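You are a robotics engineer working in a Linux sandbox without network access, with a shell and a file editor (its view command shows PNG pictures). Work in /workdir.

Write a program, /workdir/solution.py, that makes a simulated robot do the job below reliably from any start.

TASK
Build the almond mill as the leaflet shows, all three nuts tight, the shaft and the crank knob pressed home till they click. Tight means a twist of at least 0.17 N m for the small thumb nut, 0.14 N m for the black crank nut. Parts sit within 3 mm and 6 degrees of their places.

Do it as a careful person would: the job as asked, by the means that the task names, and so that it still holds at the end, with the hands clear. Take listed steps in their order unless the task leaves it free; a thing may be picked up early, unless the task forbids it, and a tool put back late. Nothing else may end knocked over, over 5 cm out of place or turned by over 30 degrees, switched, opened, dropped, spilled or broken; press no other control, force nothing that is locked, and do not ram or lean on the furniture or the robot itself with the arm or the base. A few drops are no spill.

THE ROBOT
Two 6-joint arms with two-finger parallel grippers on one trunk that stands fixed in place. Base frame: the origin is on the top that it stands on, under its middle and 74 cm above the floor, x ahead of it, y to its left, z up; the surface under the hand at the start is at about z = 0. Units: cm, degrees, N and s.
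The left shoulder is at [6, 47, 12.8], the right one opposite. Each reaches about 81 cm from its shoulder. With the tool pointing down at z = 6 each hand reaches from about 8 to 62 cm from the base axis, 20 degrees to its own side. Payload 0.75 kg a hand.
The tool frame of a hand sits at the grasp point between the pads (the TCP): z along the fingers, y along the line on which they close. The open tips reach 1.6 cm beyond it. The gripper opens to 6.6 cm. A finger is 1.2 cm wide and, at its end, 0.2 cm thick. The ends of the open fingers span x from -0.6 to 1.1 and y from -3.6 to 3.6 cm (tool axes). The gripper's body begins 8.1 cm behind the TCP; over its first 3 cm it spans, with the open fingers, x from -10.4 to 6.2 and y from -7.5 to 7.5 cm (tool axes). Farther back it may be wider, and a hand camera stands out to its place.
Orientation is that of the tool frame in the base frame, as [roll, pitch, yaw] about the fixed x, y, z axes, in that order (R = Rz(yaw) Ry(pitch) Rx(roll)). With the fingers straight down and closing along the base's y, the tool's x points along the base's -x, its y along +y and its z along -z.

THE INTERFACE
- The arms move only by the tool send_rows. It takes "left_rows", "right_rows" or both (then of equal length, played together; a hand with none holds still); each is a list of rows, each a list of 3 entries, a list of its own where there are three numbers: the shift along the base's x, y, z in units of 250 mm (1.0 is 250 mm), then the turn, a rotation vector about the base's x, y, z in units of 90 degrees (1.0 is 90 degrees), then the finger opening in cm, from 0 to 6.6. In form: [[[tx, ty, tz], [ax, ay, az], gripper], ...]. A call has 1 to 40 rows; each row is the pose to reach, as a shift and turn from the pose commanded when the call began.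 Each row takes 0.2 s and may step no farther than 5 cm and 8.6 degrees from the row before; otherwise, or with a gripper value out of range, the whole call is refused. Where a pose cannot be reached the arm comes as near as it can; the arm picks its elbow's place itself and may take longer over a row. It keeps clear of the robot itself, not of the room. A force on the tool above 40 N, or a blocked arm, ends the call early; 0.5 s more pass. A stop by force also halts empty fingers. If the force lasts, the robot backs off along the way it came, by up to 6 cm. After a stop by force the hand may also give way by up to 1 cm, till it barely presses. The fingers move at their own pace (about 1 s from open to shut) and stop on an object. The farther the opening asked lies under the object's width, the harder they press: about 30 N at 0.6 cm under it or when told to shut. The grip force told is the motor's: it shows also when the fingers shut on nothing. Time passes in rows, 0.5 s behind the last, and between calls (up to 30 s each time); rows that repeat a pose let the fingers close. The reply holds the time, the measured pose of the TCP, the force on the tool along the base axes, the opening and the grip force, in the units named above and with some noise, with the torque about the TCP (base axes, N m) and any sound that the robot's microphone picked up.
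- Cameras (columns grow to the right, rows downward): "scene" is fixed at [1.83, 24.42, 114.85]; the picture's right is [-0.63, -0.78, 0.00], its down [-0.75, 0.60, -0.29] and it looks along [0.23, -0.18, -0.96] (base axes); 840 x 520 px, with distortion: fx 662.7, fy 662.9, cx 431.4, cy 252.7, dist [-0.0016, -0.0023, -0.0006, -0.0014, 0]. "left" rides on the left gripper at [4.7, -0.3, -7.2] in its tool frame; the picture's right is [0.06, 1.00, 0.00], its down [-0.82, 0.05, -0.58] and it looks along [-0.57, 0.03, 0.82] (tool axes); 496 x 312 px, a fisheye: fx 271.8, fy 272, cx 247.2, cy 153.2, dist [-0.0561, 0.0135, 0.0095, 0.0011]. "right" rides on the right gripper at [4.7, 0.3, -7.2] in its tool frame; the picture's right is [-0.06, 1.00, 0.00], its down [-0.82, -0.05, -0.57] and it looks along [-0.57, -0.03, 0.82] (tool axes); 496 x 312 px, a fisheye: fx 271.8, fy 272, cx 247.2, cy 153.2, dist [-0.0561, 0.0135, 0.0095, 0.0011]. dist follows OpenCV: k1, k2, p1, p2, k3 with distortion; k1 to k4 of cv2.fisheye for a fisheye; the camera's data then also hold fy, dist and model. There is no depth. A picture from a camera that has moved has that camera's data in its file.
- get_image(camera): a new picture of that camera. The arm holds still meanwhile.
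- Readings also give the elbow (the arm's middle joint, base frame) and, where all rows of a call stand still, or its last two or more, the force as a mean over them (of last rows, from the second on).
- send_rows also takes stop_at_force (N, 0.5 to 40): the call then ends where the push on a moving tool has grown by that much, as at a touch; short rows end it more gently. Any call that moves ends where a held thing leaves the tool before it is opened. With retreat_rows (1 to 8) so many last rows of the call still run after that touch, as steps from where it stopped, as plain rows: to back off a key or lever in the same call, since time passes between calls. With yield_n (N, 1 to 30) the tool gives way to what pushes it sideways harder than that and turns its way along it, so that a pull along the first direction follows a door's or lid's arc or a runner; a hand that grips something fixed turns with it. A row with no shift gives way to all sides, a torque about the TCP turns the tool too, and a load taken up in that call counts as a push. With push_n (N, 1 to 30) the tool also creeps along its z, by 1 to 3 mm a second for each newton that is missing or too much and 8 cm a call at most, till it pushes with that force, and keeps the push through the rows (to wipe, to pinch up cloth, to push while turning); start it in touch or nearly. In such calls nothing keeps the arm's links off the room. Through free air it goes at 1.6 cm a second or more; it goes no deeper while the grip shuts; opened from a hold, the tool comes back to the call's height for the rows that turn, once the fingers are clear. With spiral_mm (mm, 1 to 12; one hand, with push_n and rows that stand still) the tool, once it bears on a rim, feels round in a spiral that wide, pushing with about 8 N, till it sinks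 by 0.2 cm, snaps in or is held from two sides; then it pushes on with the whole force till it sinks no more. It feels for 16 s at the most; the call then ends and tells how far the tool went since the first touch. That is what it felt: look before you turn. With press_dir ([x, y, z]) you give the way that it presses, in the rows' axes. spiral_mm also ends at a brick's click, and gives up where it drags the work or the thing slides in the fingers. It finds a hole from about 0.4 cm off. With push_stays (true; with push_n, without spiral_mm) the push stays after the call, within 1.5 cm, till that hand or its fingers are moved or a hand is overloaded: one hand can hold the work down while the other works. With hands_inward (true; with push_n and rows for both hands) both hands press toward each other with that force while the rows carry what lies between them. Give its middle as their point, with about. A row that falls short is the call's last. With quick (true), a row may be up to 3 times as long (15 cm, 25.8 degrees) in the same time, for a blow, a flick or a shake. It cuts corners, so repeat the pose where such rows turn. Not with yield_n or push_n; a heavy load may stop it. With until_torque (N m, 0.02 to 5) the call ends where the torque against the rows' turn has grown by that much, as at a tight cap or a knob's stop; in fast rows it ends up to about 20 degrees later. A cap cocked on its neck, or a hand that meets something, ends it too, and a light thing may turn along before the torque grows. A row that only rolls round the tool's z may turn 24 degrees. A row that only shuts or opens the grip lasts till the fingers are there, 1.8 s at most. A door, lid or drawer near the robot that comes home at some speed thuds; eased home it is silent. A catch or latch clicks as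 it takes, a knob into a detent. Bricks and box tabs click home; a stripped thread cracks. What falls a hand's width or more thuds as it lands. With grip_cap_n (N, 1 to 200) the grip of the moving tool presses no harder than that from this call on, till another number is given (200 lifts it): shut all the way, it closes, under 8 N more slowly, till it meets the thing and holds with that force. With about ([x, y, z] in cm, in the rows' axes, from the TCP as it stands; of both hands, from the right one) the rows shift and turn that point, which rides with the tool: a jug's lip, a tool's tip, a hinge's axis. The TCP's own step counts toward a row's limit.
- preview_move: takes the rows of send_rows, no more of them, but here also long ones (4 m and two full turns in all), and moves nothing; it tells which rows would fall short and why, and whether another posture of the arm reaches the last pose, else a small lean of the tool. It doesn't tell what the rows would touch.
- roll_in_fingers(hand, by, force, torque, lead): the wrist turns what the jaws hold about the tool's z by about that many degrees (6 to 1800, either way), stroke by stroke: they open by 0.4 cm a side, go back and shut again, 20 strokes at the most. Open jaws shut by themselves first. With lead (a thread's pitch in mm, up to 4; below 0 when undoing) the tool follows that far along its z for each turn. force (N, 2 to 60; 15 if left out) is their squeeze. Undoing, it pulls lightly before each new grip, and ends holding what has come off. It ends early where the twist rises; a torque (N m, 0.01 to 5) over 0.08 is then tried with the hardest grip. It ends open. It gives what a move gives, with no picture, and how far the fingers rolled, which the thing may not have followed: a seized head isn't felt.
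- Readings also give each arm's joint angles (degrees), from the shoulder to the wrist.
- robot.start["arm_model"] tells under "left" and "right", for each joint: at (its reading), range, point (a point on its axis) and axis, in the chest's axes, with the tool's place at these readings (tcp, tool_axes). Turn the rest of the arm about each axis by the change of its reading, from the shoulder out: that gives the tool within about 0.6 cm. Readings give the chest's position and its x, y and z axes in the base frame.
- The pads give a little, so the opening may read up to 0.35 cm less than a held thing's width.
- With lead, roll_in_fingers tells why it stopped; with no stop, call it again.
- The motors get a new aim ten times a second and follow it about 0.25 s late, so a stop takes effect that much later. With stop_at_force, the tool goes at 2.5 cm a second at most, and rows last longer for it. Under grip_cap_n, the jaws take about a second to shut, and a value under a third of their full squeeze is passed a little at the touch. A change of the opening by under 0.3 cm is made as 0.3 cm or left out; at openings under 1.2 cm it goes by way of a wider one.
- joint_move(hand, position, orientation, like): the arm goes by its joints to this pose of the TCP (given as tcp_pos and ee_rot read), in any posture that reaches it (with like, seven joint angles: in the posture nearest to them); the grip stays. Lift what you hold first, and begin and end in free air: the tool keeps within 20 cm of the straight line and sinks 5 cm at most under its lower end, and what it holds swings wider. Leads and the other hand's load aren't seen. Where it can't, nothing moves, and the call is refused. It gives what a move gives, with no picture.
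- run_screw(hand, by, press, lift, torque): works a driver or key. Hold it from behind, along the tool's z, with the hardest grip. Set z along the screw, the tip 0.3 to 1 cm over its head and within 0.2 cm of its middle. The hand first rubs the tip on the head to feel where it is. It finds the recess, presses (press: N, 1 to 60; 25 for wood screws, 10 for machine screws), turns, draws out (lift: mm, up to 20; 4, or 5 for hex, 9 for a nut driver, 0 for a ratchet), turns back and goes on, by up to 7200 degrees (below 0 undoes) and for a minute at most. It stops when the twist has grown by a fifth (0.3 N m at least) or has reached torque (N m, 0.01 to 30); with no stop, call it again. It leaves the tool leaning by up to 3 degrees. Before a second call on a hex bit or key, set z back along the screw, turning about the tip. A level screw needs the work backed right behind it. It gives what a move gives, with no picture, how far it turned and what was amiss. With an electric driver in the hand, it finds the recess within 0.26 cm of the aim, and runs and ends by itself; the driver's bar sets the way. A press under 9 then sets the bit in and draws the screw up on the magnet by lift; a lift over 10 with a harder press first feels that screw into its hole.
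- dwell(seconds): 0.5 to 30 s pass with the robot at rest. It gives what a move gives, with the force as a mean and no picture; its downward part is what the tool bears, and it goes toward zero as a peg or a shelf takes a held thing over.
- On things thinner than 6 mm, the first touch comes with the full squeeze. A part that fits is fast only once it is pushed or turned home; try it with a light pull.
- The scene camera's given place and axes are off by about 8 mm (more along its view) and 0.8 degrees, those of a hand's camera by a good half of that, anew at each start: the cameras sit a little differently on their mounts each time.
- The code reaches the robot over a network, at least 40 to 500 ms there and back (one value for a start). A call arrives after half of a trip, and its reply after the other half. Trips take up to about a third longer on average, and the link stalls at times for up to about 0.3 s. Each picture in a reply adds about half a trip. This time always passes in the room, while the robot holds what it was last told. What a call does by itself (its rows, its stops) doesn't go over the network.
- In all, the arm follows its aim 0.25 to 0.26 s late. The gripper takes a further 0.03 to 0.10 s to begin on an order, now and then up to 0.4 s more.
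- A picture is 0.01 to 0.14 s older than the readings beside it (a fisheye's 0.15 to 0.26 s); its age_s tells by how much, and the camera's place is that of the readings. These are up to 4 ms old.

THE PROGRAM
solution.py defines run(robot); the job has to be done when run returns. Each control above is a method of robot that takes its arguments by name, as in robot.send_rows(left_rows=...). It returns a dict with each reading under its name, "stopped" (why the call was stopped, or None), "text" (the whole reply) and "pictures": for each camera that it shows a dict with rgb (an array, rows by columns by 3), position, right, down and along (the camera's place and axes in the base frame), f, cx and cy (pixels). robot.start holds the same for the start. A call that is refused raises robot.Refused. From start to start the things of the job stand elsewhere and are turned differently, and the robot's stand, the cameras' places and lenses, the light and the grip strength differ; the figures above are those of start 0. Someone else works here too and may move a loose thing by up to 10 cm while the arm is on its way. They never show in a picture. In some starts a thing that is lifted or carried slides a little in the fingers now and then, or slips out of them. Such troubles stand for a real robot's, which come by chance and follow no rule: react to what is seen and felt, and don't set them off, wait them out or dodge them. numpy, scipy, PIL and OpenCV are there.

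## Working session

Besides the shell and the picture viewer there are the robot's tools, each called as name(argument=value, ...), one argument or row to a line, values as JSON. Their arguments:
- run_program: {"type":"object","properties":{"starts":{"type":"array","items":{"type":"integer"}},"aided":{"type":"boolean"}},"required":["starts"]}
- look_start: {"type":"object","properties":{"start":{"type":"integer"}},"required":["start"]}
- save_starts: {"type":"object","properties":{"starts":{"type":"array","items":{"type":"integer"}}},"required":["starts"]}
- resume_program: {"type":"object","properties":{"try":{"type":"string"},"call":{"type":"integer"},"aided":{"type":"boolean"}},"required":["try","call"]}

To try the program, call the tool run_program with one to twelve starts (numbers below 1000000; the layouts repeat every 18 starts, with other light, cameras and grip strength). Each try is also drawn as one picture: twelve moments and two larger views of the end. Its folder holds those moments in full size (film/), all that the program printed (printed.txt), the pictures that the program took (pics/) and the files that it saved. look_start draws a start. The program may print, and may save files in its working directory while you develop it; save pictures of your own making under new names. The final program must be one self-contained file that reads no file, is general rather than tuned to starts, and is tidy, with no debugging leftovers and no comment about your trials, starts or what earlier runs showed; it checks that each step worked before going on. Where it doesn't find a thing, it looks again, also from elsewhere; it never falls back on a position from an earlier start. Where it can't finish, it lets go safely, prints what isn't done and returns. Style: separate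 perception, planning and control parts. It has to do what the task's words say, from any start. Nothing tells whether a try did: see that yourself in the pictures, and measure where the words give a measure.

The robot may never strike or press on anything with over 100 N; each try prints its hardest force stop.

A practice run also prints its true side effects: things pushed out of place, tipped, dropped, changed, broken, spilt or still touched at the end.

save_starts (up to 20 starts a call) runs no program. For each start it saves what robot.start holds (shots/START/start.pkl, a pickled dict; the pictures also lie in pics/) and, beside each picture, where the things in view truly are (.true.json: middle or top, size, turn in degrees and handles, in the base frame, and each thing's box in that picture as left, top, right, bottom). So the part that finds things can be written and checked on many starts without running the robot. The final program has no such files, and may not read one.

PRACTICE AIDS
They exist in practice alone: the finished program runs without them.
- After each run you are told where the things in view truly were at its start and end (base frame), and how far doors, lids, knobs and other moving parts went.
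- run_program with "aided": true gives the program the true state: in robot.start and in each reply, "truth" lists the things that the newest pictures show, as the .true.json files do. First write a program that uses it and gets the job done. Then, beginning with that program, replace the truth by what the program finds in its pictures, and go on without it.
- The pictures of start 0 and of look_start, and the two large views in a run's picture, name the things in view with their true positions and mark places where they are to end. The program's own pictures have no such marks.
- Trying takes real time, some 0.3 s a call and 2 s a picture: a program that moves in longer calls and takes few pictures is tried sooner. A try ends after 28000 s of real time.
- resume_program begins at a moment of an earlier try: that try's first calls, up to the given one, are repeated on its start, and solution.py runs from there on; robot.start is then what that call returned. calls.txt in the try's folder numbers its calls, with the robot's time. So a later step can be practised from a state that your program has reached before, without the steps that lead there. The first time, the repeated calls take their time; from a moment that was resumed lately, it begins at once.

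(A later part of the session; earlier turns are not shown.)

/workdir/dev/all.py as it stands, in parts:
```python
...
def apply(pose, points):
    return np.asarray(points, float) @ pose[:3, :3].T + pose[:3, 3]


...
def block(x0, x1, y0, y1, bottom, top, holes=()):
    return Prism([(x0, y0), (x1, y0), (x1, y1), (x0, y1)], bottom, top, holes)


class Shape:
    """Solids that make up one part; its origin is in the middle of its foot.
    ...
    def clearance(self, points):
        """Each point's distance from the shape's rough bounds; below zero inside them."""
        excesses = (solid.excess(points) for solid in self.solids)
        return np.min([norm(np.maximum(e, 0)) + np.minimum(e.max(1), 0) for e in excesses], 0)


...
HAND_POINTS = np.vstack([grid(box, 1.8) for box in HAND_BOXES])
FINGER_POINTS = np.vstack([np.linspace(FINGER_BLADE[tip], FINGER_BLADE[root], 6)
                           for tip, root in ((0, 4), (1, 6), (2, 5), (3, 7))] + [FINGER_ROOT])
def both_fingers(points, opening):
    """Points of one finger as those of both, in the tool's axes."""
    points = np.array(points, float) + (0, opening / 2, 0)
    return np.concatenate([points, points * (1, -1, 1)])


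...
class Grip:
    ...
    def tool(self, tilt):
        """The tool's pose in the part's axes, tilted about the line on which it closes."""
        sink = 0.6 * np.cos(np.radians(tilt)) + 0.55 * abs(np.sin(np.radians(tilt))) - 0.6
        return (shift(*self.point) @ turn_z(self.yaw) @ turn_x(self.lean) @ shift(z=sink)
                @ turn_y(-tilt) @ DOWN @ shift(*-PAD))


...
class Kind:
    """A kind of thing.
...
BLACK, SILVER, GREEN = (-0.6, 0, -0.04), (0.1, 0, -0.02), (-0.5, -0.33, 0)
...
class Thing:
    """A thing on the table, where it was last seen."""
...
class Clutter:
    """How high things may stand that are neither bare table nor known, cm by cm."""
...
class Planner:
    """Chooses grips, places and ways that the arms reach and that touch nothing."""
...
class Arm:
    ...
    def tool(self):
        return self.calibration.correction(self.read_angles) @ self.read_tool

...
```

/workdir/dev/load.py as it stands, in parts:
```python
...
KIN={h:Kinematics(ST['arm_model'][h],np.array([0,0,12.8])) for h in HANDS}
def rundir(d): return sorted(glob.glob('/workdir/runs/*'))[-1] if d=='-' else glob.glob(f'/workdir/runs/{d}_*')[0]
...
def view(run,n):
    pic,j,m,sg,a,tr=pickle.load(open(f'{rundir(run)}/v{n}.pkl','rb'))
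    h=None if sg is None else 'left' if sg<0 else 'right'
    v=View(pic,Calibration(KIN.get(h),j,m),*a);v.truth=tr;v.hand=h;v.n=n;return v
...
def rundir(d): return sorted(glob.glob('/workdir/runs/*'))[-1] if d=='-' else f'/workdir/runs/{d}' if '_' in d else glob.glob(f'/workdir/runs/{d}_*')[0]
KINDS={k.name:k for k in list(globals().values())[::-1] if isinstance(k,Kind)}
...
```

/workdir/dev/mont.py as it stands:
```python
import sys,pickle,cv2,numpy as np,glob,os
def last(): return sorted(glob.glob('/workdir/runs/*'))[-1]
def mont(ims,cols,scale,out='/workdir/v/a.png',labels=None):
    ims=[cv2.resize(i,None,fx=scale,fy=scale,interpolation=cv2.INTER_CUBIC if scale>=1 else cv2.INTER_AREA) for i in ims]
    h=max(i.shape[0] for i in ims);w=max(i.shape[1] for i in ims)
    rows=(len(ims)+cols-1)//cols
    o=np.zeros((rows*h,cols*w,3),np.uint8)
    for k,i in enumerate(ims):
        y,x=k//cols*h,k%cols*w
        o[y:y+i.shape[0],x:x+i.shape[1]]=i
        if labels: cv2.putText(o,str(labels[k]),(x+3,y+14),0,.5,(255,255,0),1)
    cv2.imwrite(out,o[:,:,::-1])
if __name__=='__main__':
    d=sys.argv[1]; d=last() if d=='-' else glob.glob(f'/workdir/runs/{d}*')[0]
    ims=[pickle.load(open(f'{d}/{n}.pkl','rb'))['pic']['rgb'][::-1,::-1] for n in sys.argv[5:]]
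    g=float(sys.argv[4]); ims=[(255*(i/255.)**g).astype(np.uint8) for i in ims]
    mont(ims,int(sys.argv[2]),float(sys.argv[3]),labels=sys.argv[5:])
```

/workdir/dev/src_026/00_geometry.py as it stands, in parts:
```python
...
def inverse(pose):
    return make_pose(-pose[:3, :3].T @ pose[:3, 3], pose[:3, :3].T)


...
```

```bash
cd /workdir; cat dev/src/24_table.py dev/src/15_arm.py; cat dev/vm.py dev/load.py dev/lg.sh dev/ed.py dev/tr.py
```

```text
CELL = 0.25
STOREY = 0.5
TABLE = ((-4.0, 70.0), (-42.0, 62.0))


def bell(offsets):
    return np.exp(-0.5 * (offsets ** 2).sum(-1))


class TableMap:
    """What views agree on about a stretch of the table, as if seen from straight above."""

    def __init__(self, views, screens=(), bounds=TABLE):
        axes = [np.arange(*span, CELL) for span in bounds]
        self.points = np.stack(np.meshgrid(*axes, [0.0], indexing="ij"), -1)[:, :, 0]
        self.views, self._edges = views, {}
        self.masks = {view: (view.clear & ~view.covered_by(screens)).astype(np.uint8)
                      for view in views}

    def _from_above(self, view, level):
        """A view's tones on a level, and the cells that it shows there."""
        points = self.points + UP * level
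        pixels = view.project(points).astype(np.float32)
        seen = cv2.remap(self.masks[view], pixels, None, cv2.INTER_NEAREST)
        seen = cv2.erode(seen, np.ones((3, 3), np.uint8)) * (unit(view.eye - points)[..., 2] > 0.5)
        return cv2.remap(view.tones, pixels, None, cv2.INTER_LINEAR), seen > 0

    @cached_property
    def looks(self):
        """Each cell's middling tones, against those of the bare table."""
        layers = []
        for view in self.views:
            tones, seen = self._from_above(view, 0.8)
            layers.append(np.where(seen[..., None], tones - view.table_tones, np.nan))
        ranked = np.sort(layers, axis=0)
        count = np.isfinite(ranked).sum(0)
        middles = np.array([np.maximum(count - 1, 0), count]) // 2
        return np.nan_to_num(np.take_along_axis(ranked, middles, 0).mean(0))

    def edges(self, storey):
        """The edges on a level, as complex numbers with twice the angle of their normal."""
        if storey not in self._edges:
            total, weight = 0, 0.5
            for view in self.views:
                tones, seen = self._from_above(view, storey * STOREY)
                dx, dy = (cv2.Scharr(tones, cv2.CV_32F, *order) / 32 for order in ((0, 1), (1, 0)))
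                doubled = ((dx + 1j * dy) ** 2).sum(2)
                total = total + seen * doubled / (np.abs(doubled) + 0.06 ** 2)
                weight = weight + seen
            self._edges[storey] = (total / weight).astype(np.complex64)
        return self._edges[storey]

    def covered(self, things, margin):
        """Mask of the cells on or near the things."""
        mask = np.zeros(self.points.shape[:2], np.uint8)
        for thing in things:
            cells = (apply(thing.pose, thing.kind.shape.hull) - self.points[0, 0])[:, 1::-1] / CELL
            cv2.fillConvexPoly(mask, cv2.convexHull(np.rint(cells).astype(np.int32)), 1)
        return cv2.distanceTransform(1 - mask, cv2.DIST_L2, 3) * CELL <= margin

    def likeness(self, kind, known):
        """How much the ground round each cell is coloured like a kind, known things left out."""
        look = np.array(kind.look)
        leeway = np.array([0.5, 0.08, 0.1]) + np.abs(look) * (0, 0.4, 0.4)
        like = bell((self.looks - look) / leeway) * ~self.covered(known, 0.3)
        size = 1 + 2 * int(0.4 * (kind.shape.high - kind.shape.low)[:2].min() / CELL)
        return cv2.blur(like, (size, size)) * ~self.covered(known, 0.5)

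    def matches(self, shape, cells, yaws):
        """How well a shape's upper edges fit with its middle on each cell, for each turn."""
        points, directions = shape.edges(1e3 * UP, 0.3 + shape.radius / 10)
        level = (np.abs(directions[:, 2]) < 0.1) & ~shape.hides(points + 0.01 * UP, 1e3 * UP)
        points, normals = points[level] - shape.middle * (1, 1, 0), directions[level] @ (1j, 1, 0)
        weights = (np.abs(normals ** 2 - normals[:, None] ** 2) < 0.7).sum(1) ** -0.5
        storeys, order = np.unique(np.rint(points[:, 2] / STOREY), return_inverse=True)
        margin = int(shape.radius / CELL) + 2
        edges = np.array([np.pad(self.edges(storey), margin) for storey in storeys])
        strides = np.array(edges.strides) // edges.itemsize
        halves = points[:, 0] > 0, points[:, 0] <= 0
        starts = (cells + margin) @ strides[1:]
        for yaw in yaws:
            steps = np.c_[order, np.rint(apply(turn_z(yaw), points)[:, :2] / CELL).astype(int)]
            factors = normals ** 2 * np.exp(-2j * np.radians(yaw)) * weights
            yield np.minimum(*(sum(edges.take(starts + step) * complex(factor)
                                   for step, factor in zip(steps[half] @ strides, factors[half])).real
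                               / weights[half].sum() for half in halves))

    def candidates(self, kind, count, known):
        """The likeliest poses of a kind beside the known things, each with its likeness."""
        shape, likeness = kind.shape, self.likeness(kind, known)
        possible = likeness > (0.3 if shape.radius > 6 and shape.height > 2.3 else 0.01)
        spots, likeness = self.points[possible], likeness[possible]
        yaws = np.arange(0, kind.period or 1, 4.0)
        scores = np.array(list(self.matches(shape, np.argwhere(possible), yaws)))
        best, found = scores.max(0) * (1 + likeness), []
        while len(found) < count and best.max(initial=0) > 0.1:
            index = best.argmax()
            middle = upright(spots[index], yaws[scores[:, index].argmax()])
            found.append((likeness[index], middle @ shift(*-shape.middle[:2])))
            best[norm(spots - spots[index]) < max(2, (shape.high - shape.low)[:2].min() / 3)] = 0
        return found


def nearest_views(views, shape, pose, count=5):
    middle = apply(pose, shape.middle)
    shown = [view for view in views if view.shows(apply(pose, shape.hull), 0.2).mean() > 0.4]
    return sorted(shown, key=lambda view: norm(view.eye - middle))[:count]


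def bodies_near(things, pose, but=None):
    return [thing.body for thing in things
            if thing is not but and flat_distance(thing.pose, pose) < 8 + thing.kind.shape.radius]


def best_quarter(views, kind, pose, others):
    """The best fit near a pose, among the quarter turns that cover about the same ground."""
    shape = kind.shape
    length, width, _ = shape.high - shape.low
    poses = [pose @ shift(*shape.middle) @ turn_z(yaw) @ shift(*-shape.middle)
             for yaw in range(0, kind.period or 1, 90 if abs(length - width) < 0.5 else 180)]
    return max((locate(views, shape, pose, 0.6, 3 * bool(kind.period), others) for pose in poses),
               key=lambda fit: fit.support)


def recognise(table, wanted, known, least=0.5):
    """One thing for each wanted kind that the map's views show beside the known things."""
    sites, offers = [], []
    for kind in dict.fromkeys(wanted):
        count = wanted.count(kind) + (4 if kind.shape.height < 4 else 1)
        for likeness, pose in table.candidates(kind, count, known):
            views = nearest_views(table.views, kind.shape, pose)
            if views:
                fit = best_quarter(views, kind, pose, bodies_near(known, pose))
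                site = next((number for number, other in enumerate(sites)
                             if flat_distance(other, fit.pose) < 1.8), len(sites))
                sites[site:site + 1] = [fit.pose]
                offers.append((kind, site, fit.support + 0.15 * likeness, fit))
    scores, poses = np.zeros((len(wanted), len(sites))), {}
    for kind, site, score, fit in sorted(offers, key=lambda offer: offer[2]):
        scores[[other is kind for other in wanted], site] = score
        poses[kind, site] = fit.pose
    return [Thing(wanted[row], poses[wanted[row], site])
            for row, site in zip(*linear_sum_assignment(-np.maximum(scores, least))) if scores[row, site] > least]


def find_leaflet(points):
    """The leaning board on which most of the features lie, as a list of one thing or none."""
    points = points[points[:, 2] > 2]
    if len(points) < 60:
        return []
    a, b, c = np.random.default_rng(0).choice(points, (3, 200))
    normals = unit(np.cross(b - a, c - a))
    near = (np.abs(((points - a[:, None]) * normals[:, None]).sum(2)) < 0.4) & (norm(normals) > 0.5)[:, None]
    points = points[near[near.sum(1).argmax()]]
    normal = np.linalg.svd(points - points.mean(0), full_matrices=False)[2][2]
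    across = unit(np.cross(UP, normal))
    pose = make_pose(points.mean(0), np.c_[across, np.cross(normal, across), normal])
    low, high = np.percentile(apply(inverse(pose), points), (0.3, 99.7), axis=0)
    board = block(low[0] - 2, high[0] + 2, -pose[2, 3] / pose[2, 1], high[1] + 2.5, -0.2, 0.2)
    return [Thing(Kind("leaflet", SILVER, Shape(board)), pose)]


class Clutter:
    """How high things may stand that are neither bare table nor known, cm by cm."""

    CORNER, STEP = np.array([-10.0, -60.0]), 1.5

    def __init__(self, views, things):
        axes = np.arange(self.CORNER[0], 75), np.arange(self.CORNER[1], 66), np.arange(1, 14) * self.STEP
        points = np.stack(np.meshgrid(*axes, indexing="ij"), -1)
        shown = free = 0
        for view in views:
            pixels = view.project(points).astype(np.float32).reshape(len(points), -1, 2)
            masks = np.dstack([view.clear, self._accounted_for(view, things)]).astype(np.uint8)
            marks = cv2.remap(masks, pixels, None, cv2.INTER_NEAREST).reshape(*points.shape[:3], 2)
            steep = unit(view.eye - points)[..., 2] > 0.6
            shown, free = shown + marks[..., 0] * steep, free + marks[..., 1] * steep
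        self.heights = np.cumprod((free <= 0.2 * shown) & (shown > 0), axis=2).sum(2) * self.STEP

    @staticmethod
    def _accounted_for(view, things):
        busy = cv2.GaussianBlur(view.edge_maps.max(0), (0, 0), 2)
        odd = ((bell((view.tones - view.table_tones) / (0.45, 0.08, 0.08)) < 0.5)
               | (busy > np.median(busy[view.clear]) + 0.22))
        known = cv2.dilate(view.covered_by(things).astype(np.uint8), np.ones((11, 11), np.uint8))
        odd = (odd & (known == 0) | ~view.clear).astype(np.uint8)
        disc = cv2.getStructuringElement(cv2.MORPH_ELLIPSE, (31, 31))
        return cv2.morphologyEx(odd, cv2.MORPH_CLOSE, disc) == 0

    def __call__(self, points):
        """From 0 for a point clear of the clutter to 1 for a point well inside it."""
        heights = map_coordinates(self.heights, (points[:, :2] - self.CORNER).T, order=1)
        return np.clip((1.2 * heights - points[:, 2]) / 4, 0, 1)
class Kinematics:
    """One arm's geometry. Its six angles: waist, shoulder, elbow, roll, pitch and twist."""

    def __init__(self, model, chest):
        points, at = np.array(model["point"]), model["at"]
        self.sign = float(np.sign(model["axis"][0][2]))
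        self.shoulder = points[1] + chest
        upper = points[3] - points[1]
        self.upper, self.fore = norm(upper), norm(points[5] - points[3])
        self.hand = norm(np.array(model["tcp"]) - points[5])
        outward = turn_z(self.sign * at[0])[:3, 0]
        self.crook = heading((upper[2], upper @ outward)) - at[1]
        self.limits = np.array(model["range"])[[0, 1, 3, 4, 5, 6]]
        self.camera = np.array([4.75, 0.3 * self.sign, -7.15])

    def angles(self, readings):
        sign = self.sign
        return np.array(readings)[[0, 1, 3, 4, 5, 6]] * (sign, 1, 1, sign, 1, sign)

    def elbow(self, angles):
        lean = turn_z(angles[0]) @ turn_y(angles[1] + self.crook)
        return self.shoulder + lean[:3, 2] * self.upper

    def overhang(self, angles):
        """How far the upper arm stands out sideways beyond its shoulder."""
        waist, lean = np.radians(angles[:2])
        return (np.sign(self.shoulder[1]) * self.upper * np.sin(lean) * np.sin(waist)
                + 4.6 * abs(np.cos(waist)) + 1.5 * abs(np.sin(waist)))

    def hand_overhang(self, pose):
        return (np.sign(self.shoulder[1]) * (apply(pose, HAND_POINTS)[:, 1] - self.shoulder[1])).max()

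    def hand_gap(self, pose):
        """How far the hand's middle is from the shoulder."""
        return norm(apply(pose, (0, 0, -9)) - self.shoulder)

    def wrist(self, pose):
        """The way from the shoulder to the wrist for a tool pose."""
        return pose[:3, 3] - pose[:3, 2] * self.hand - self.shoulder

    def forward(self, angles):
        forearm = turn_z(angles[0]) @ turn_y(angles[1] + angles[2]) @ shift(z=self.fore)
        wrist = turn_z(angles[3]) @ turn_y(angles[4]) @ turn_z(angles[5])
        return shift(*self.elbow(angles)) @ forearm @ wrist @ shift(z=self.hand)

    def solve(self, pose):
        """The angles for a tool pose, elbow up and wrist bent down; None out of reach."""
        wrist = self.wrist(pose)
        span, a, b = norm(wrist), self.upper, self.fore
        if not 5 < span < a + b:
            return None
        waist, lean = heading(wrist), heading((wrist[2], norm(wrist[:2])))
        upper = lean - np.degrees(np.arccos((a * a + span * span - b * b) / (2 * a * span)))
        fore = lean + np.degrees(np.arccos((b * b + span * span - a * a) / (2 * b * span)))
        rest = (turn_z(waist) @ turn_y(fore))[:3, :3].T @ pose[:3, :3]
        return np.array([waist, upper - self.crook, fore - upper + self.crook,
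                         heading(rest[:, 2]), tilt_of(rest), heading((-rest[2, 0], rest[2, 1]))])


# One finger in the tool's axes, with y counted outward from its pad: its blade, its root,
# and the three edges that its own camera sees against the background.
FINGER_BLADE = [(-0.3, 0, 1.6), (0.82, 0, 1.6), (-0.3, 0.17, 1.6), (0.82, 0.17, 1.6),
                (-2.35, 0.6, -4.2), (-2.35, 2.6, -4.2), (2.2, 0.65, -4.2), (2.0, 2.6, -4.2),
                (1.65, 2.05, -2.5)]
FINGER_ROOT = [(x, y, z) for y in (0.65, 2.62)
               for x, z in ((2.1, -3.9), (2.6, -4.45), (2.7, -5.2), (2.2, -7.0), (-2.2, -7.0),
                            (-2.6, -5.0), (-2.35, -4.0))]
FINGER_EDGES = [((1.61, 2.01, -2.5), (0.79, 0.17, 1.6)), ((0.79, 0.01, 1.6), (-0.16, 0, 1.6)),
                ((-0.16, 0, 1.6), (-2.31, 0.6, -4.2))]
FINGER_HULLS = [ConvexHull(points).equations for points in (FINGER_BLADE, FINGER_ROOT)]
PAD = np.array([0.2, 0.0, 1.0])
WIDEST = 6.6

# The hand behind the fingers as boxes (x, y and z ranges): rail, motor, and the two cameras.
HAND_BOXES = [((-2.6, 2.3), (-7.5, 7.5), (-11.3, -8.1)), ((-3.4, 2.0), (-2.2, 2.2), (-21, -12)),
              ((2.8, 6.2), (-1.2, 1.2), (-9.0, -6.9)), ((-10.6, -3.4), (-2.3, 2.3), (-13, -9.6))]


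def grid(box, step):
    axes = [np.linspace(low, high, int(np.ceil((high - low) / step)) + 1) for low, high in box]
    return np.array(list(itertools.product(*axes)))


HAND_POINTS = np.vstack([grid(box, 1.8) for box in HAND_BOXES])
FINGER_POINTS = np.vstack([np.linspace(FINGER_BLADE[tip], FINGER_BLADE[root], 6)
                           for tip, root in ((0, 4), (1, 6), (2, 5), (3, 7))] + [FINGER_ROOT])


def both_fingers(points, opening):
    """Points of one finger as those of both, in the tool's axes."""
    points = np.array(points, float) + (0, opening / 2, 0)
    return np.concatenate([points, points * (1, -1, 1)])


from load import *
def marks(run):
    f=open(rundir(run)+'/marks.pkl','rb');M=[]
    try:
        while 1: M.append(pickle.load(f))
    except EOFError: return M
if __name__=='__main__':
    # vm.py run:n,n,.. [z=1.5] [cols=2] [crop=idx] [raw=1]
    o=dict(a.split('=') for a in sys.argv[1:] if '=' in a);ims=[]
    for a in sys.argv[1:]:
        if '=' in a: continue
        run,ns=a.split(':');M=marks(run)
        for n in map(int,ns.split(',')):
            v=view(run,n);it=[(KINDS[k].shape,p) for m,k,p in M if m==n]
            kw=dict(crop=int(o['crop']),size=int(o.get('size',500)),pad=int(o.get('pad',20))) if 'crop' in o else dict(z=float(o.get('z',1.5)))
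            im=np.ascontiguousarray(overlay(v,it,draw='raw' not in o,**kw));cv2.putText(im,f'{run[4:]}:{n}',(4,14),0,.45,(255,255,0),1);ims.append(im)
    mont(ims,int(o.get('cols',2)),1)
import os
os.environ.setdefault('OMP_NUM_THREADS','1')
import glob,pickle,sys,time,json
exec(compile(''.join(open(f).read() for f in sorted(glob.glob('/workdir/dev/src/*.py'))),'/workdir/dev/all.py','exec'))
open('/workdir/dev/all.py','w').write(''.join(open(f).read() for f in sorted(glob.glob('/workdir/dev/src/*.py'))))
from mont import mont
np.set_printoptions(precision=2,suppress=True,linewidth=170)
ST=pickle.load(open('/workdir/shots/0/start.pkl','rb'))
KIN={h:Kinematics(ST['arm_model'][h],np.array([0,0,12.8])) for h in HANDS}
def rundir(d): return sorted(glob.glob('/workdir/runs/*'))[-1] if d=='-' else glob.glob(f'/workdir/runs/{d}_*')[0]
def oldview(run,name,cal=None):
    d=pickle.load(open(f'{rundir(run)}/{name}.pkl','rb'));h=d['cam']
    if h=='scene': return View(d['pic'],Calibration())
    q=KIN[h].angles(d[h+'_joint angles'])
    v=View(d['pic'],cal[h] if cal else Calibration(KIN[h]),q,make_pose(d[h+'_tcp_pos'],KIN[h].forward(q)[:3,:3]),d[h+'_gripper_width']);v.hand=h;v.name=name
    return v
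def overlay(v,items,z=3,crop=None,gamma=.6,others=(),pad=12,size=None,draw=True):
    im=(255*(v.rgb/255.)**gamma).astype(np.uint8);P=[]
    for sh,T in items: P.append(outline(v,sh,T,[o for o in list(items)+list(others) if o[1] is not T],spacing=3).pixels)
    x0=y0=0
    if crop is not None:
        a=v.project(apply(items[crop][1],items[crop][0].hull));c=(a.min(0)+a.max(0))/2;r=min((a.max(0)-a.min(0)).max()/2+pad,156)
        x0,y0=np.clip(c-r,0,v.size-2*r).astype(int);im=im[y0:y0+int(2*r),x0:x0+int(2*r)]
        if size: z=size/im.shape[0]
    im=cv2.resize(im,None,fx=z,fy=z,interpolation=cv2.INTER_CUBIC)
    for p,col in zip(P if draw else [],itertools.cycle([(255,0,0),(0,255,255),(255,0,255),(0,0,255)])):
        for u in p: cv2.circle(im,tuple(np.rint(((u-(x0,y0)+.5)*z-.5)*8).astype(int).tolist()),5,col,-1,cv2.LINE_AA,3)
    return im[::-1,::-1] if v.fisheye else im
def view(run,n):
    pic,j,m,sg,a,tr=pickle.load(open(f'{rundir(run)}/v{n}.pkl','rb'))
    h=None if sg is None else 'left' if sg<0 else 'right'
    v=View(pic,Calibration(KIN.get(h),j,m),*a);v.truth=tr;v.hand=h;v.n=n;return v
def views(run): return [view(run,n) for n in sorted(int(os.path.basename(f)[1:-4]) for f in glob.glob(rundir(run)+'/v*.pkl'))]
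def rundir(d): return sorted(glob.glob('/workdir/runs/*'))[-1] if d=='-' else f'/workdir/runs/{d}' if '_' in d else glob.glob(f'/workdir/runs/{d}_*')[0]
KINDS={k.name:k for k in list(globals().values())[::-1] if isinstance(k,Kind)}
def true_pose(t):
    k=KINDS[t['name']];return upright(t['centre'],t['yaw'])@shift(*-(np.array((0,-.8,2.35)) if k is DRAWER else k.shape.middle))
def truths(V):
    D={(t['name'],tuple(t['centre'])):t for v in V for t in v.truth if t['name'] in KINDS};out=[]
    for t in D.values():
        P=true_pose(t);k=KINDS[t['name']];P[2,3]=.4 if k in(PANEL,SHAFT) else 0;out.append(Thing(k,P))
    return out
def survey(run):
    V=views(run);cal={h:Calibration(KIN[h],*c) for h,c in pickle.load(open(rundir(run)+'/cal.pkl','rb')).items()}
    for v in V:
        if v.hand: v.calibrate(cal[v.hand])
    return V,cal
def dots(im,u,col=(255,0,0),z=1,r=1):
    im=np.ascontiguousarray(im)
    for p in u: cv2.circle(im,tuple(np.rint(((p+.5)*z-.5)*8).astype(int).tolist()),int(8*r),col,-1,cv2.LINE_AA,3)
    return im
def calls(run):
    f=open(rundir(run)+'/calls.pkl','rb');M=[]
    try:
        while 1: M.append(pickle.load(f))
    except EOFError: return M
def jac(k,q):
    T=k.forward(q);J=[]
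    for d in 1e-3*np.eye(6):
        U=k.forward(q+d);J.append(np.r_[(U-T)[:3,3]/100/np.radians(1e-3),rotation_between(T,U)/1e-3])
    return np.array(J)
#!/bin/bash
# lg.sh run_start pattern [from to] [width]
awk -F'[][]' -v a=${3:-0} -v b=${4:-99999} '$2>=a && $2<=b' /workdir/runs/${1%_*}_start${1#*_}/log.txt | grep -aE "$2" | sed -E 's/  +/ /g; s/\[ /[/g; s/ \]/]/g; s/([^0-9])0\./\1./g' | cut -c1-${5:-170}
import glob
def f(n): return glob.glob(f'/workdir/dev/src/{n}_*.py')[0]
def rep(n,a,b,cnt=1):
    p=f(n) if isinstance(n,int) else n;s=open(p).read();assert s.count(a)>=1,('missing',a[:60]);assert cnt!=1 or s.count(a)==1,('many',a[:60]);open(p,'w').write(s.replace(a,b))
def span(n,a,b,new):
    p=f(n) if isinstance(n,int) else n;s=open(p).read();assert s.count(a)==1,(s.count(a),a);i=s.index(a);j=s.index(b,i+1) if b else len(s);open(p,'w').write(s[:i]+new+s[j:])
import sys,glob,pickle
run,a=sys.argv[1],int(sys.argv[2]); names=sys.argv[3].split(',')
d='/workdir/runs/%s_start%s/'%tuple(run.split('_'))
ns=sorted(int(f.split('/v')[-1][:-4]) for f in glob.glob(d+'v*.pkl'))
last=None
for n in ns:
    if n<a: continue
    T=pickle.load(open(d+'v%d.pkl'%n,'rb'))[-1]
    s=' | '.join('%s %s y%s t%s'%(t['name'].split()[-1],t['centre'],t['yaw'],t['tilt']) for k in names for t in T if k in t['name'])
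    if s!=last: print(n,s)
    last=s
```

```bash
cd /workdir/dev; for r in 26:685:700 27:862:875 27:1108:1123 33:1055:1068 30:1145:1157 31:1108:1119 34:1005:1035 29:440:453; do IFS=: read s a b <<< "$r"; echo "-- $s"; ./lg.sh 030_$s '^\[[0-9]+\] [A-Z=]' $a $b 200; done
```

```text
-- 26
[685] TRACK green deck plate sup .81 785 [. -.05 .04] [.01 -.02 -.09] [30.77 5.31 7.77] yaw -93.0 tilt .7 ([31.0, 5.3, 7.7], 87.0, 0)
[685] MOUTH sup .57 381 [.01 .01 .] [-. . -.]
[687] SEEN cone burr 1 sup .44 132 [-.09 -.06 .] [44.73 6.74 1.09] yaw -45.0 tilt .0 ([44.9, 6.7, 1.1], -140.0, 0)
[693] SEEN cone burr 2 sup .50 301 [.05 .04 .15] [44.78 6.78 1.24] yaw -45.0 tilt .0 ([44.9, 6.7, 1.1], -140.0, 0)
[693] RIVAL black crank nut .26
[698] GRIPPED cone burr w 1.72 sup .28 130 moved [-. -.03 .] d [.18 .05 .45]
[698] SETBACK the cone burr is not where it should be
-- 27
[863] SEEN copper hopper 1 sup .85 514 [-.01 -.32 .] [15.99 -6.32 2.4] yaw -45.0 tilt .1 ([16.7, -6.5, 2.4], -26.0, 0)
[869] SEEN copper hopper 2 sup .78 1000 [.01 -.01 .01] [16. -6.33 2.41] yaw -45.0 tilt .1 ([16.7, -6.5, 2.4], -26.0, 0)
[873] GRIPPED copper hopper w .19 sup .21 449 moved [.08 -.03 .] d [-.1 -.07 -.13]
[873] SETBACK the copper hopper is not where it should be
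-- 27
[1109] SEEN copper spacer 1 sup .84 110 [-.01 .02 -.] [24.35 -9.21 .41] yaw 60.0 tilt .0 ([24.9, -9.4, .4], -72.0, 0)
[1116] SEEN copper spacer 2 sup .85 226 [-. -. -.04] [24.34 -9.22 .37] yaw 60.0 tilt .0 ([24.9, -9.4, .4], -72.0, 0)
[1121] GRIPPED copper spacer w .0 sup .82 81 moved [-. -.04 -.] d [-.19 -.2 3.03]
[1121] SETBACK the copper spacer is not where it should be
-- 33
[1055] SEEN copper spacer 1 sup .85 115 [.12 -.08 .] [47.38 3.08 .4] yaw -75.0 tilt .0 ([47.5, 3.6, .4], -107.0, 0)
[1061] SEEN copper spacer 2 sup .75 257 [-.01 . -.04] [47.38 3.09 .36] yaw -75.0 tilt .0 ([47.5, 3.6, .4], -107.0, 0)
[1066] GRIPPED copper spacer w .0 sup .71 101 moved [-. -. .] d [.42 -. .92]
[1066] SETBACK the copper spacer is not where it should be
-- 30
[1145] SEEN copper spacer 1 sup .86 117 [-.22 -.22 .] [25.78 -2.22 .4] yaw -75.0 tilt .0 ([26.6, -1.9, .4], 159.0, 0)
[1151] SEEN copper spacer 2 sup .82 260 [-. -. -.03] [25.78 -2.22 .37] yaw -75.0 tilt .0 ([26.6, -1.9, .4], 159.0, 0)
[1155] GRIPPED copper spacer w 1.96 sup .20 112 moved [-. -.04 -.] d [-.34 .02 -.21]
[1155] SETBACK the copper spacer is not where it should be
-- 31
[1113] SEEN brass bush 2 sup .71 188 [.04 -.01 .08] [26.36 5.53 .83] yaw -105.0 tilt .0 ([26.3, 5.7, .8], -170.0, 0)
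[1117] GRIPPED brass bush w 2.17 sup .30 118 moved [-. -.23 -.03] d [.16 .1 .14]
[1117] SETBACK the brass bush is not where it should be
-- 34
[1007] SEEN mill crank 1 sup .67 203 [.02 .11 -.] [38.06 -1.72 1.17] yaw -16.0 tilt .0 ([37.5, -2.0, 1.1], -16.0, 0)
[1013] SEEN mill crank 2 sup .63 512 [.02 -.06 .09] [38.08 -1.8 1.26] yaw -16.3 tilt .0 ([37.5, -2.0, 1.1], -16.0, 0)
[1016] SETBACK the right arm was stopped: stopped in row 1 (right hand): the held thing left the tool; the commanded pose is now the measured one
[1019] ===== mill crank right cost 2.2 tilt -7 spot [14.8 -3.07]
[1021] SEEN mill crank 1 sup .64 230 [.35 1.35 -.] [38.4 -.54 1.26] yaw -17.9 tilt .0 ([37.9, -.8, 1.1], -18.0, 0)
[1028] SEEN mill crank 2 sup .57 507 [.04 -.08 .] [38.44 -.66 1.26] yaw -18.4 tilt .0 ([37.9, -.8, 1.1], -18.0, 0)
[1033] GRIPPED mill crank w .0 sup .53 157 moved [. -.02 .] d [-.18 -.15 1.61]
[1033] SETBACK the mill crank is not where it should be
-- 29
[441] SEEN small thumb nut 1 sup .85 111 [. .07 -.] [39.91 39.02 .74] yaw -15.0 tilt .0 ([39.9, 39.3, .8], -169.0, 0)
[447] SEEN small thumb nut 2 sup .44 248 [.01 . -.03] [39.92 39.02 .71] yaw -15.0 tilt .0 ([45.5, 33.8, .8], -161.0, 0)
[447] RIVAL brass bush .31
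[451] GRIPPED small thumb nut w .0 sup .21 27 moved [. -.14 -.] d [-.06 -.07 -.19]
[451] SETBACK the small thumb nut is not where it should be
```

```bash
cd /workdir/dev; ./lg.sh 030_27 . 1116 1121 230; echo; ./lg.sh 030_33 . 1061 1066 230; echo; ./lg.sh 030_34 . 1013 1017 230;  echo; ./lg.sh 030_34 . 1028 1033 230; python3 vm.py 030_start26:693,698 030_start27:869,873,1116,1121 030_start30:1151,1155 030_start33:1061,1066 030_start34:1028,1033 z=0.9 cols=4
```

```text
[1116] SEEN copper spacer 2 sup .85 226 [-. -. -.04] [24.34 -9.22 .37] yaw 60.0 tilt .0 ([24.9, -9.4, .4], -72.0, 0)
[1117] . send r 3 t 1649.6 [26.15, -7.65, 5.04] F [-2.5, -6.3, 28.8] Tz -.27 w 3.76 .1
[1117] go .00 lag 3.09 bear 25.0 miss [1.9 -.44 -.35] err [. . . .]
[1118] . send r 5 t 1651.2 [24.85, -9.18, 4.78] F [-.2, -.6, -3.4] Tz -.06 w 3.76 .2
[1118] go 3.24 lag -.37 bear -6.2 miss [-.27 -.08 -.04] err [. . . .]
[1119] . send r 2 {'grip_cap_n': 200} t 1652.9 [24.88, -9.08, 4.93] F [-1.0, -.1, -4.0] Tz -.05 w .0 25.7
[1120] . send r 1 t 1653.7 [24.89, -9.06, 4.95] F [-.4, .1, -4.1] Tz -.04 w .0 25.8
[1121] GRIPPED copper spacer w .0 sup .82 81 moved [-. -.04 -.] d [-.19 -.2 3.03]
[1121] SETBACK the copper spacer is not where it should be

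[1061] SEEN copper spacer 2 sup .75 257 [-.01 . -.04] [47.38 3.09 .36] yaw -75.0 tilt .0 ([47.5, 3.6, .4], -107.0, 0)
[1062] . send l 3 t 1748.5 [47.29, 3.28, 2.25] F [4.2, -2.9, 11.7] Tz -.31 w 3.8 .0
[1062] go .00 lag .56 bear 10.2 miss [.06 -.11 -.33] err [-.03 .04 .17 .02]
[1063] . send l 3 t 1749.8 [47.38, 3.24, 2.61] F [-2.0, 2.7, -2.3] Tz .01 w 3.8 .0
[1063] go .71 lag .21 bear -5.2 miss [.12 -.04 -.48] err [-.03 .04 .17 .02]
[1064] . send l 2 {'grip_cap_n': 200} t 1751.5 [47.4, 3.23, 2.65] F [-.4, .1, -1.9] Tz -.04 w .0 22.5
[1065] . send l 1 t 1752.5 [47.42, 3.21, 2.69] F [.8, .8, -2.2] Tz -.02 w .0 23.0
[1066] GRIPPED copper spacer w .0 sup .71 101 moved [-. -. .] d [.42 -. .92]
[1066] SETBACK the copper spacer is not where it should be

[1013] SEEN mill crank 2 sup .63 512 [.02 -.06 .09] [38.08 -1.8 1.26] yaw -16.3 tilt .0 ([37.5, -2.0, 1.1], -16.0, 0)
[1014] . send r 3 t 1502.2 [37.25, -1.9, 1.86] F [-2.2, -2.2, 4.5] Tz .08 w 3.19 .0
[1014] go .00 lag .23 bear 2.6 miss [.02 .17 .1] err [-.04 -.05 .13 -.19]
[1015] . send r 3 t 1503.3 [37.28, -1.84, 2.23] F [1.5, 2.2, -1.8] Tz .08 w 3.19 .0
[1015] go .38 lag .22 bear -2.6 miss [.03 .23 .19] err [-.04 -.05 .13 -.19]
[1016] . send r 2 {'grip_cap_n': 200} t 1504.9 [37.45, -1.81, 2.43] F [-.7, -1.6, -.4] Tz .02 w .0 26.2 stopped in row 1 (right hand): the held thing left the tool; the commanded pose is now the measured one
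[1016] SETBACK the right arm was stopped: stopped in row 1 (right hand): the held thing left the tool; the commanded pose is now the measured one
[1017] . send r 2 t 1506.1 [37.44, -1.81, 2.43] F [-.6, -1.1, .6] Tz .03 w 1.2 .0

[1028] SEEN mill crank 2 sup .57 507 [.04 -.08 .] [38.44 -.66 1.26] yaw -18.4 tilt .0 ([37.9, -.8, 1.1], -18.0, 0)
[1029] . send r 3 t 1527.1 [38.16, -1.28, 2.26] F [.2, -3.4, 7.5] Tz .1 w 3.08 .2
[1029] go .00 lag 1.03 bear 4.9 miss [.6 -.06 -.17] err [. . . .]
[1030] . send r 3 t 1528.3 [37.77, -1.16, 2.6] F [.3, .2, -2.7] Tz .02 w 3.15 .1
[1030] go 1.18 lag .28 bear -4.7 miss [.16 -.07 -.07] err [. . . .]
[1031] . send r 2 {'grip_cap_n': 200} t 1529.7 [37.84, -1.07, 2.75] F [8.4, 10.6, -1.4] Tz .01 w .0 22.6
[1032] . send r 1 t 1530.4 [37.85, -1.07, 2.77] F [7.3, 10.3, -2.5] Tz -.03 w .0 22.7
[1033] GRIPPED mill crank w .0 sup .53 157 moved [. -.02 .] d [-.18 -.15 1.61]
[1033] SETBACK the mill crank is not where it should be
```

View /workdir/v/a.png

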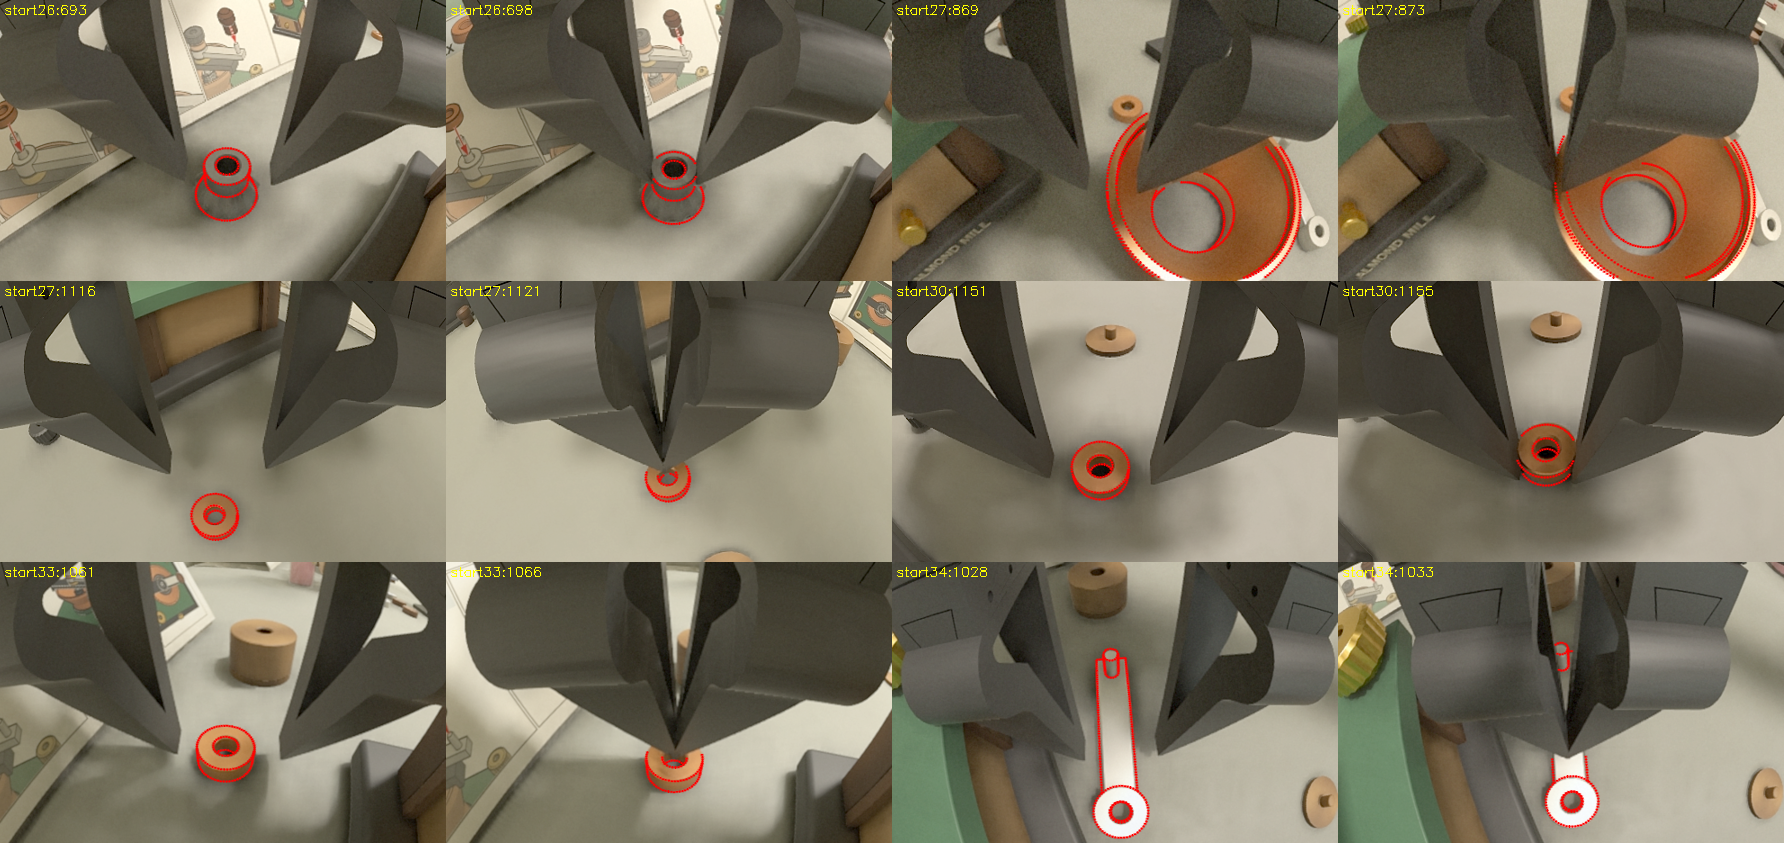

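```bash
cd /workdir/dev; cat > state.py <<'E'
from load import *
def state(run,n):
    fs=sorted(glob.glob(rundir(run)+'/state_*.pkl'),key=lambda f:int(f.split('_')[-1][:-4]))
    f=[f for f in fs if int(f.split('_')[-1][:-4])<=n][-1];d=pickle.load(open(f,'rb'))
    things=[];parts={}
    for nm,p,ft,m,lo,hi in d['things']:
        t=Thing(KINDS.get(nm) or Kind(nm,SILVER,Shape(block(lo[0],hi[0],lo[1],hi[1],lo[2],hi[2]))),p,ft);things.append(t)
        if m: parts[t.kind]=t
    P=Planner(KIN,things);c=P.clutter=Clutter.__new__(Clutter);c.heights=d['clutter']
    return P,things,parts,d
def gaps(things,tool,opening):
    for nm,pts in(('body',HAND_POINTS),('fing',both_fingers(FINGER_POINTS,opening))):
        w=apply(tool,pts);o=[]
        for t in things:
            c=t.kind.shape.clearance(apply(inverse(t.pose),w));o.append((round(float(c.min()),2),t.kind.name,pts[c.argmin()].round(1).tolist()))
        print('  ',nm,sorted(o)[:3])
if __name__=='__main__':
  for a in sys.argv[1:]:
    run,n=a.split(':');n=int(n);P,things,parts,d=state(run,n);v=view(run,n);print(a,v.hand,v.tool[:3,3],v.angles);gaps(things,v.tool,v.opening)
E
python3 state.py 030_start27:1116 030_start33:1061 030_start34:1013 030_start34:1028 030_start26:693; ./lg.sh 030_27 '=====' 1090 1160; ./lg.sh 030_33 '=====' 1030 1180; ./lg.sh 030_33 'thing leaf|thing shaft h'
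```

```text
030_start27:1116 right [25.59 -8.01  4.89] [61.7 19.5 98.5  3.3 56.8  5.3]
   body [(-0.01, 'mill crank', [-10.6, -0.8, -9.6]), (1.15, 'black bridge', [-10.6, 0.8, -9.6]), (2.0, 'copper hopper', [-10.6, 2.3, -9.6])]
   fing [(2.61, 'copper spacer', [0.8, 1.9, 1.6]), (4.35, 'green deck plate', [-2.4, 4.5, -4.0]), (5.23, 'mill base', [-1.9, 4.0, -3.0])]
030_start33:1061 left [47.25  3.15  2.43] [-45.1  48.6  53.8  -5.   65.1  32. ]
   body [(0.7, 'copper hopper', [2.3, -7.5, -11.3]), (0.82, 'small thumb nut', [2.3, -7.5, -8.1]), (1.35, 'mill base', [0.7, -7.5, -8.1])]
   fing [(0.66, 'green deck plate', [2.7, -4.5, -5.2]), (0.84, 'copper spacer', [0.8, 1.9, 1.6]), (1.19, 'mill base', [2.6, -4.5, -4.4])]
030_start34:1013 right [37.4  -1.56  2.23] [54.  49.7 51.5  3.3 82.9 69.2]
   body [(0.36, 'copper hopper', [2.3, 7.5, -8.1]), (1.1, 'small thumb nut', [-1.0, 7.5, -8.1]), (1.5, 'mill base', [-1.0, 5.8, -8.1])]
   fing [(0.14, 'green deck plate', [2.6, 4.2, -4.4]), (0.66, 'mill crank', [-0.3, -1.6, 1.6]), (1.23, 'side panel', [2.6, 4.2, -4.4])]
030_start34:1028 right [38.41 -0.88  2.95] [52.  52.7 44.9  8.  86.6 69.5]
   body [(1.59, 'copper hopper', [2.3, 7.5, -8.1]), (2.04, 'small thumb nut', [-1.0, 5.8, -8.1]), (2.4, 'mill base', [0.7, 5.8, -8.1])]
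   fing [(-0.16, 'green deck plate', [2.1, 4.2, -3.9]), (0.56, 'mill crank', [-0.3, -1.7, 1.6]), (1.04, 'small thumb nut', [2.0, 4.1, -4.2])]
030_start26:693 left [44.79  6.67  3.55] [-46.6  42.2  63.4   1.2  66.4   1.9]
   body [(2.24, 'green deck plate', [6.2, -1.2, -6.9]), (3.15, 'leaflet', [-10.6, 2.3, -9.6]), (3.3, 'mill base', [6.2, -1.2, -6.9])]
   fing [(0.28, 'cone burr', [0.8, 1.7, 1.6]), (1.99, 'green deck plate', [2.7, -4.3, -5.2]), (2.71, 'leaflet', [-0.3, 1.9, 1.6])]
[1106] ===== copper spacer right cost .0 tilt 0 spot [16. -6.]
[1128] ===== copper spacer right cost .0 tilt 0 spot [16. -6.]
[1150] ===== copper spacer left cost .8 tilt 0 spot False
[1049] ===== copper spacer left cost 3.0 tilt 15 spot False
[1073] ===== copper spacer left cost 2.6 tilt 15 spot False
[1097] ===== copper spacer left cost 2.7 tilt 15 spot False
[1121] ===== copper spacer left cost 2.7 tilt 15 spot False
[1145] ===== copper spacer left cost 2.7 tilt 15 spot False
[1178] ===== black crank nut left cost .5 tilt 0 spot False
[40] thing leaflet [59.34 10.75 11.04] yaw -91.8 tilt 60.3
[40] thing shaft holder [47.32 -3.87 1.31] yaw .0 tilt .0
```

```bash
cd /workdir/dev; cat plantest.py; cat st.py; ls -d ../runs/0{24,26,30}* | tr '\n' ' '; df -h /workdir | tail -1
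```

```text
from load import *
from multiprocessing import Pool
def world(run):
    K=[]
    for n,p in pickle.load(open(f'/workdir/runs/{run}/things.pkl','rb')): K+=[Thing(k,p@r) for k,r in CONTENTS.get(KINDS[n],[(KINDS[n],np.eye(4))])]
    H,lo,hi,P=pickle.load(open(f'/workdir/runs/{run}/clutter.pkl','rb'))
    K+=[Thing(Kind('leaflet',SILVER,Shape(block(lo[0],hi[0],lo[1],hi[1],-.2,.2))),P),Thing(MAST,shift()),Thing(STAND,shift(6,47)),Thing(STAND,shift(6,-47))]
    pl=Planner(KIN,K);c=Clutter.__new__(Clutter);H[:30]=0;c.heights=H;pl.clutter=c;return K,pl
def one(s):
    K,pl=world(f'023_start{s}');o=[];t0=time.time();fit={BASE:[t for t in K if t.kind is BASE][0]}
    for st in LEAFLET:
        c=[t for t in K if t.kind is st.kind and not t.fitted]
        if not c: continue
        goal=fit[st.guide].pose@st.seat
        (ch,spot),t=min([(pl.delivery(t,goal,st.rise+2.5),t) for t in c],key=lambda x:x[0][0].cost);x=f'{st.kind.name.split()[-1][:4]}:'
        if spot is not None:
            t.pose=spot;x+=f'{ch.hand[0]}{ch.tilt or ""}'+(f'!{ch.cost:.1f}' if ch.cost>1.2 else '')+'>';ch,spot=pl.delivery(t,goal,st.rise+2.5)
        x+=f'{ch.cost:.1f}'+(f'/{ch.tilt}' if ch.tilt else '')+('AGAIN' if spot is not None else '')
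        if ch.cost>1.2 or ch.tilt or '!' in x: o.append(x)
        t.pose=goal;t.fitted=True;fit[t.kind]=t
    return f'{s} {time.time()-t0:.0f}s '+' '.join(o)
if __name__=='__main__':
  with Pool(2) as p:
    for o in p.imap(one,range(18,30)): print(o)
import glob,re,sys
for d in sorted(glob.glob(f'/workdir/runs/{sys.argv[1]}_*'),key=lambda d:int(d.split('start')[1].split('_')[0])):
    o='';cur='';t=t0=0
    for l in open(d+'/log.txt',errors='ignore'):
        m=re.search(r' t ([0-9.]+) ',l)
        if m: t=float(m[1])
        w=l.split()
        if len(w)<2: continue
        k=w[1]
        if k=='CHECKPOINT' or k=='END':
            o+=f'{cur}{t-t0:.0f} ';t0=t
            cur=('pa pa pa dr de n1 n2 sh co ri wo ho br bu cr sp bn kn'.split()[int(w[2])]+':') if k!='END' else 'END'
        cur+={'JIG':'j','STUCK':'S','SETBACK':'!','FOUND':'F','GIVEUP':'GIVEUP','PRESS':'P','REGRIP':'r','ADJUST':'A','CAUGHT':'c','RIGHT':'R'}.get(k,'')
        if k=='TAP' and w[2]=='False': cur+='x'
    print(d.split('start')[1],o+cur,f'T={t:.0f}')
../runs/024_start1 ../runs/024_start2 ../runs/026_start1 ../runs/026_start19 ../runs/026_start2 ../runs/026_start21 ../runs/026_start38 ../runs/026_start40 ../runs/030_start18 ../runs/030_start23 ../runs/030_start26 ../runs/030_start27 ../runs/030_start28 ../runs/030_start29 ../runs/030_start30 ../runs/030_start31 ../runs/030_start32 ../runs/030_start33 ../runs/030_start34 ../runs/030_start35 /dev/vda        252G  5.4G   76G   7% /
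```

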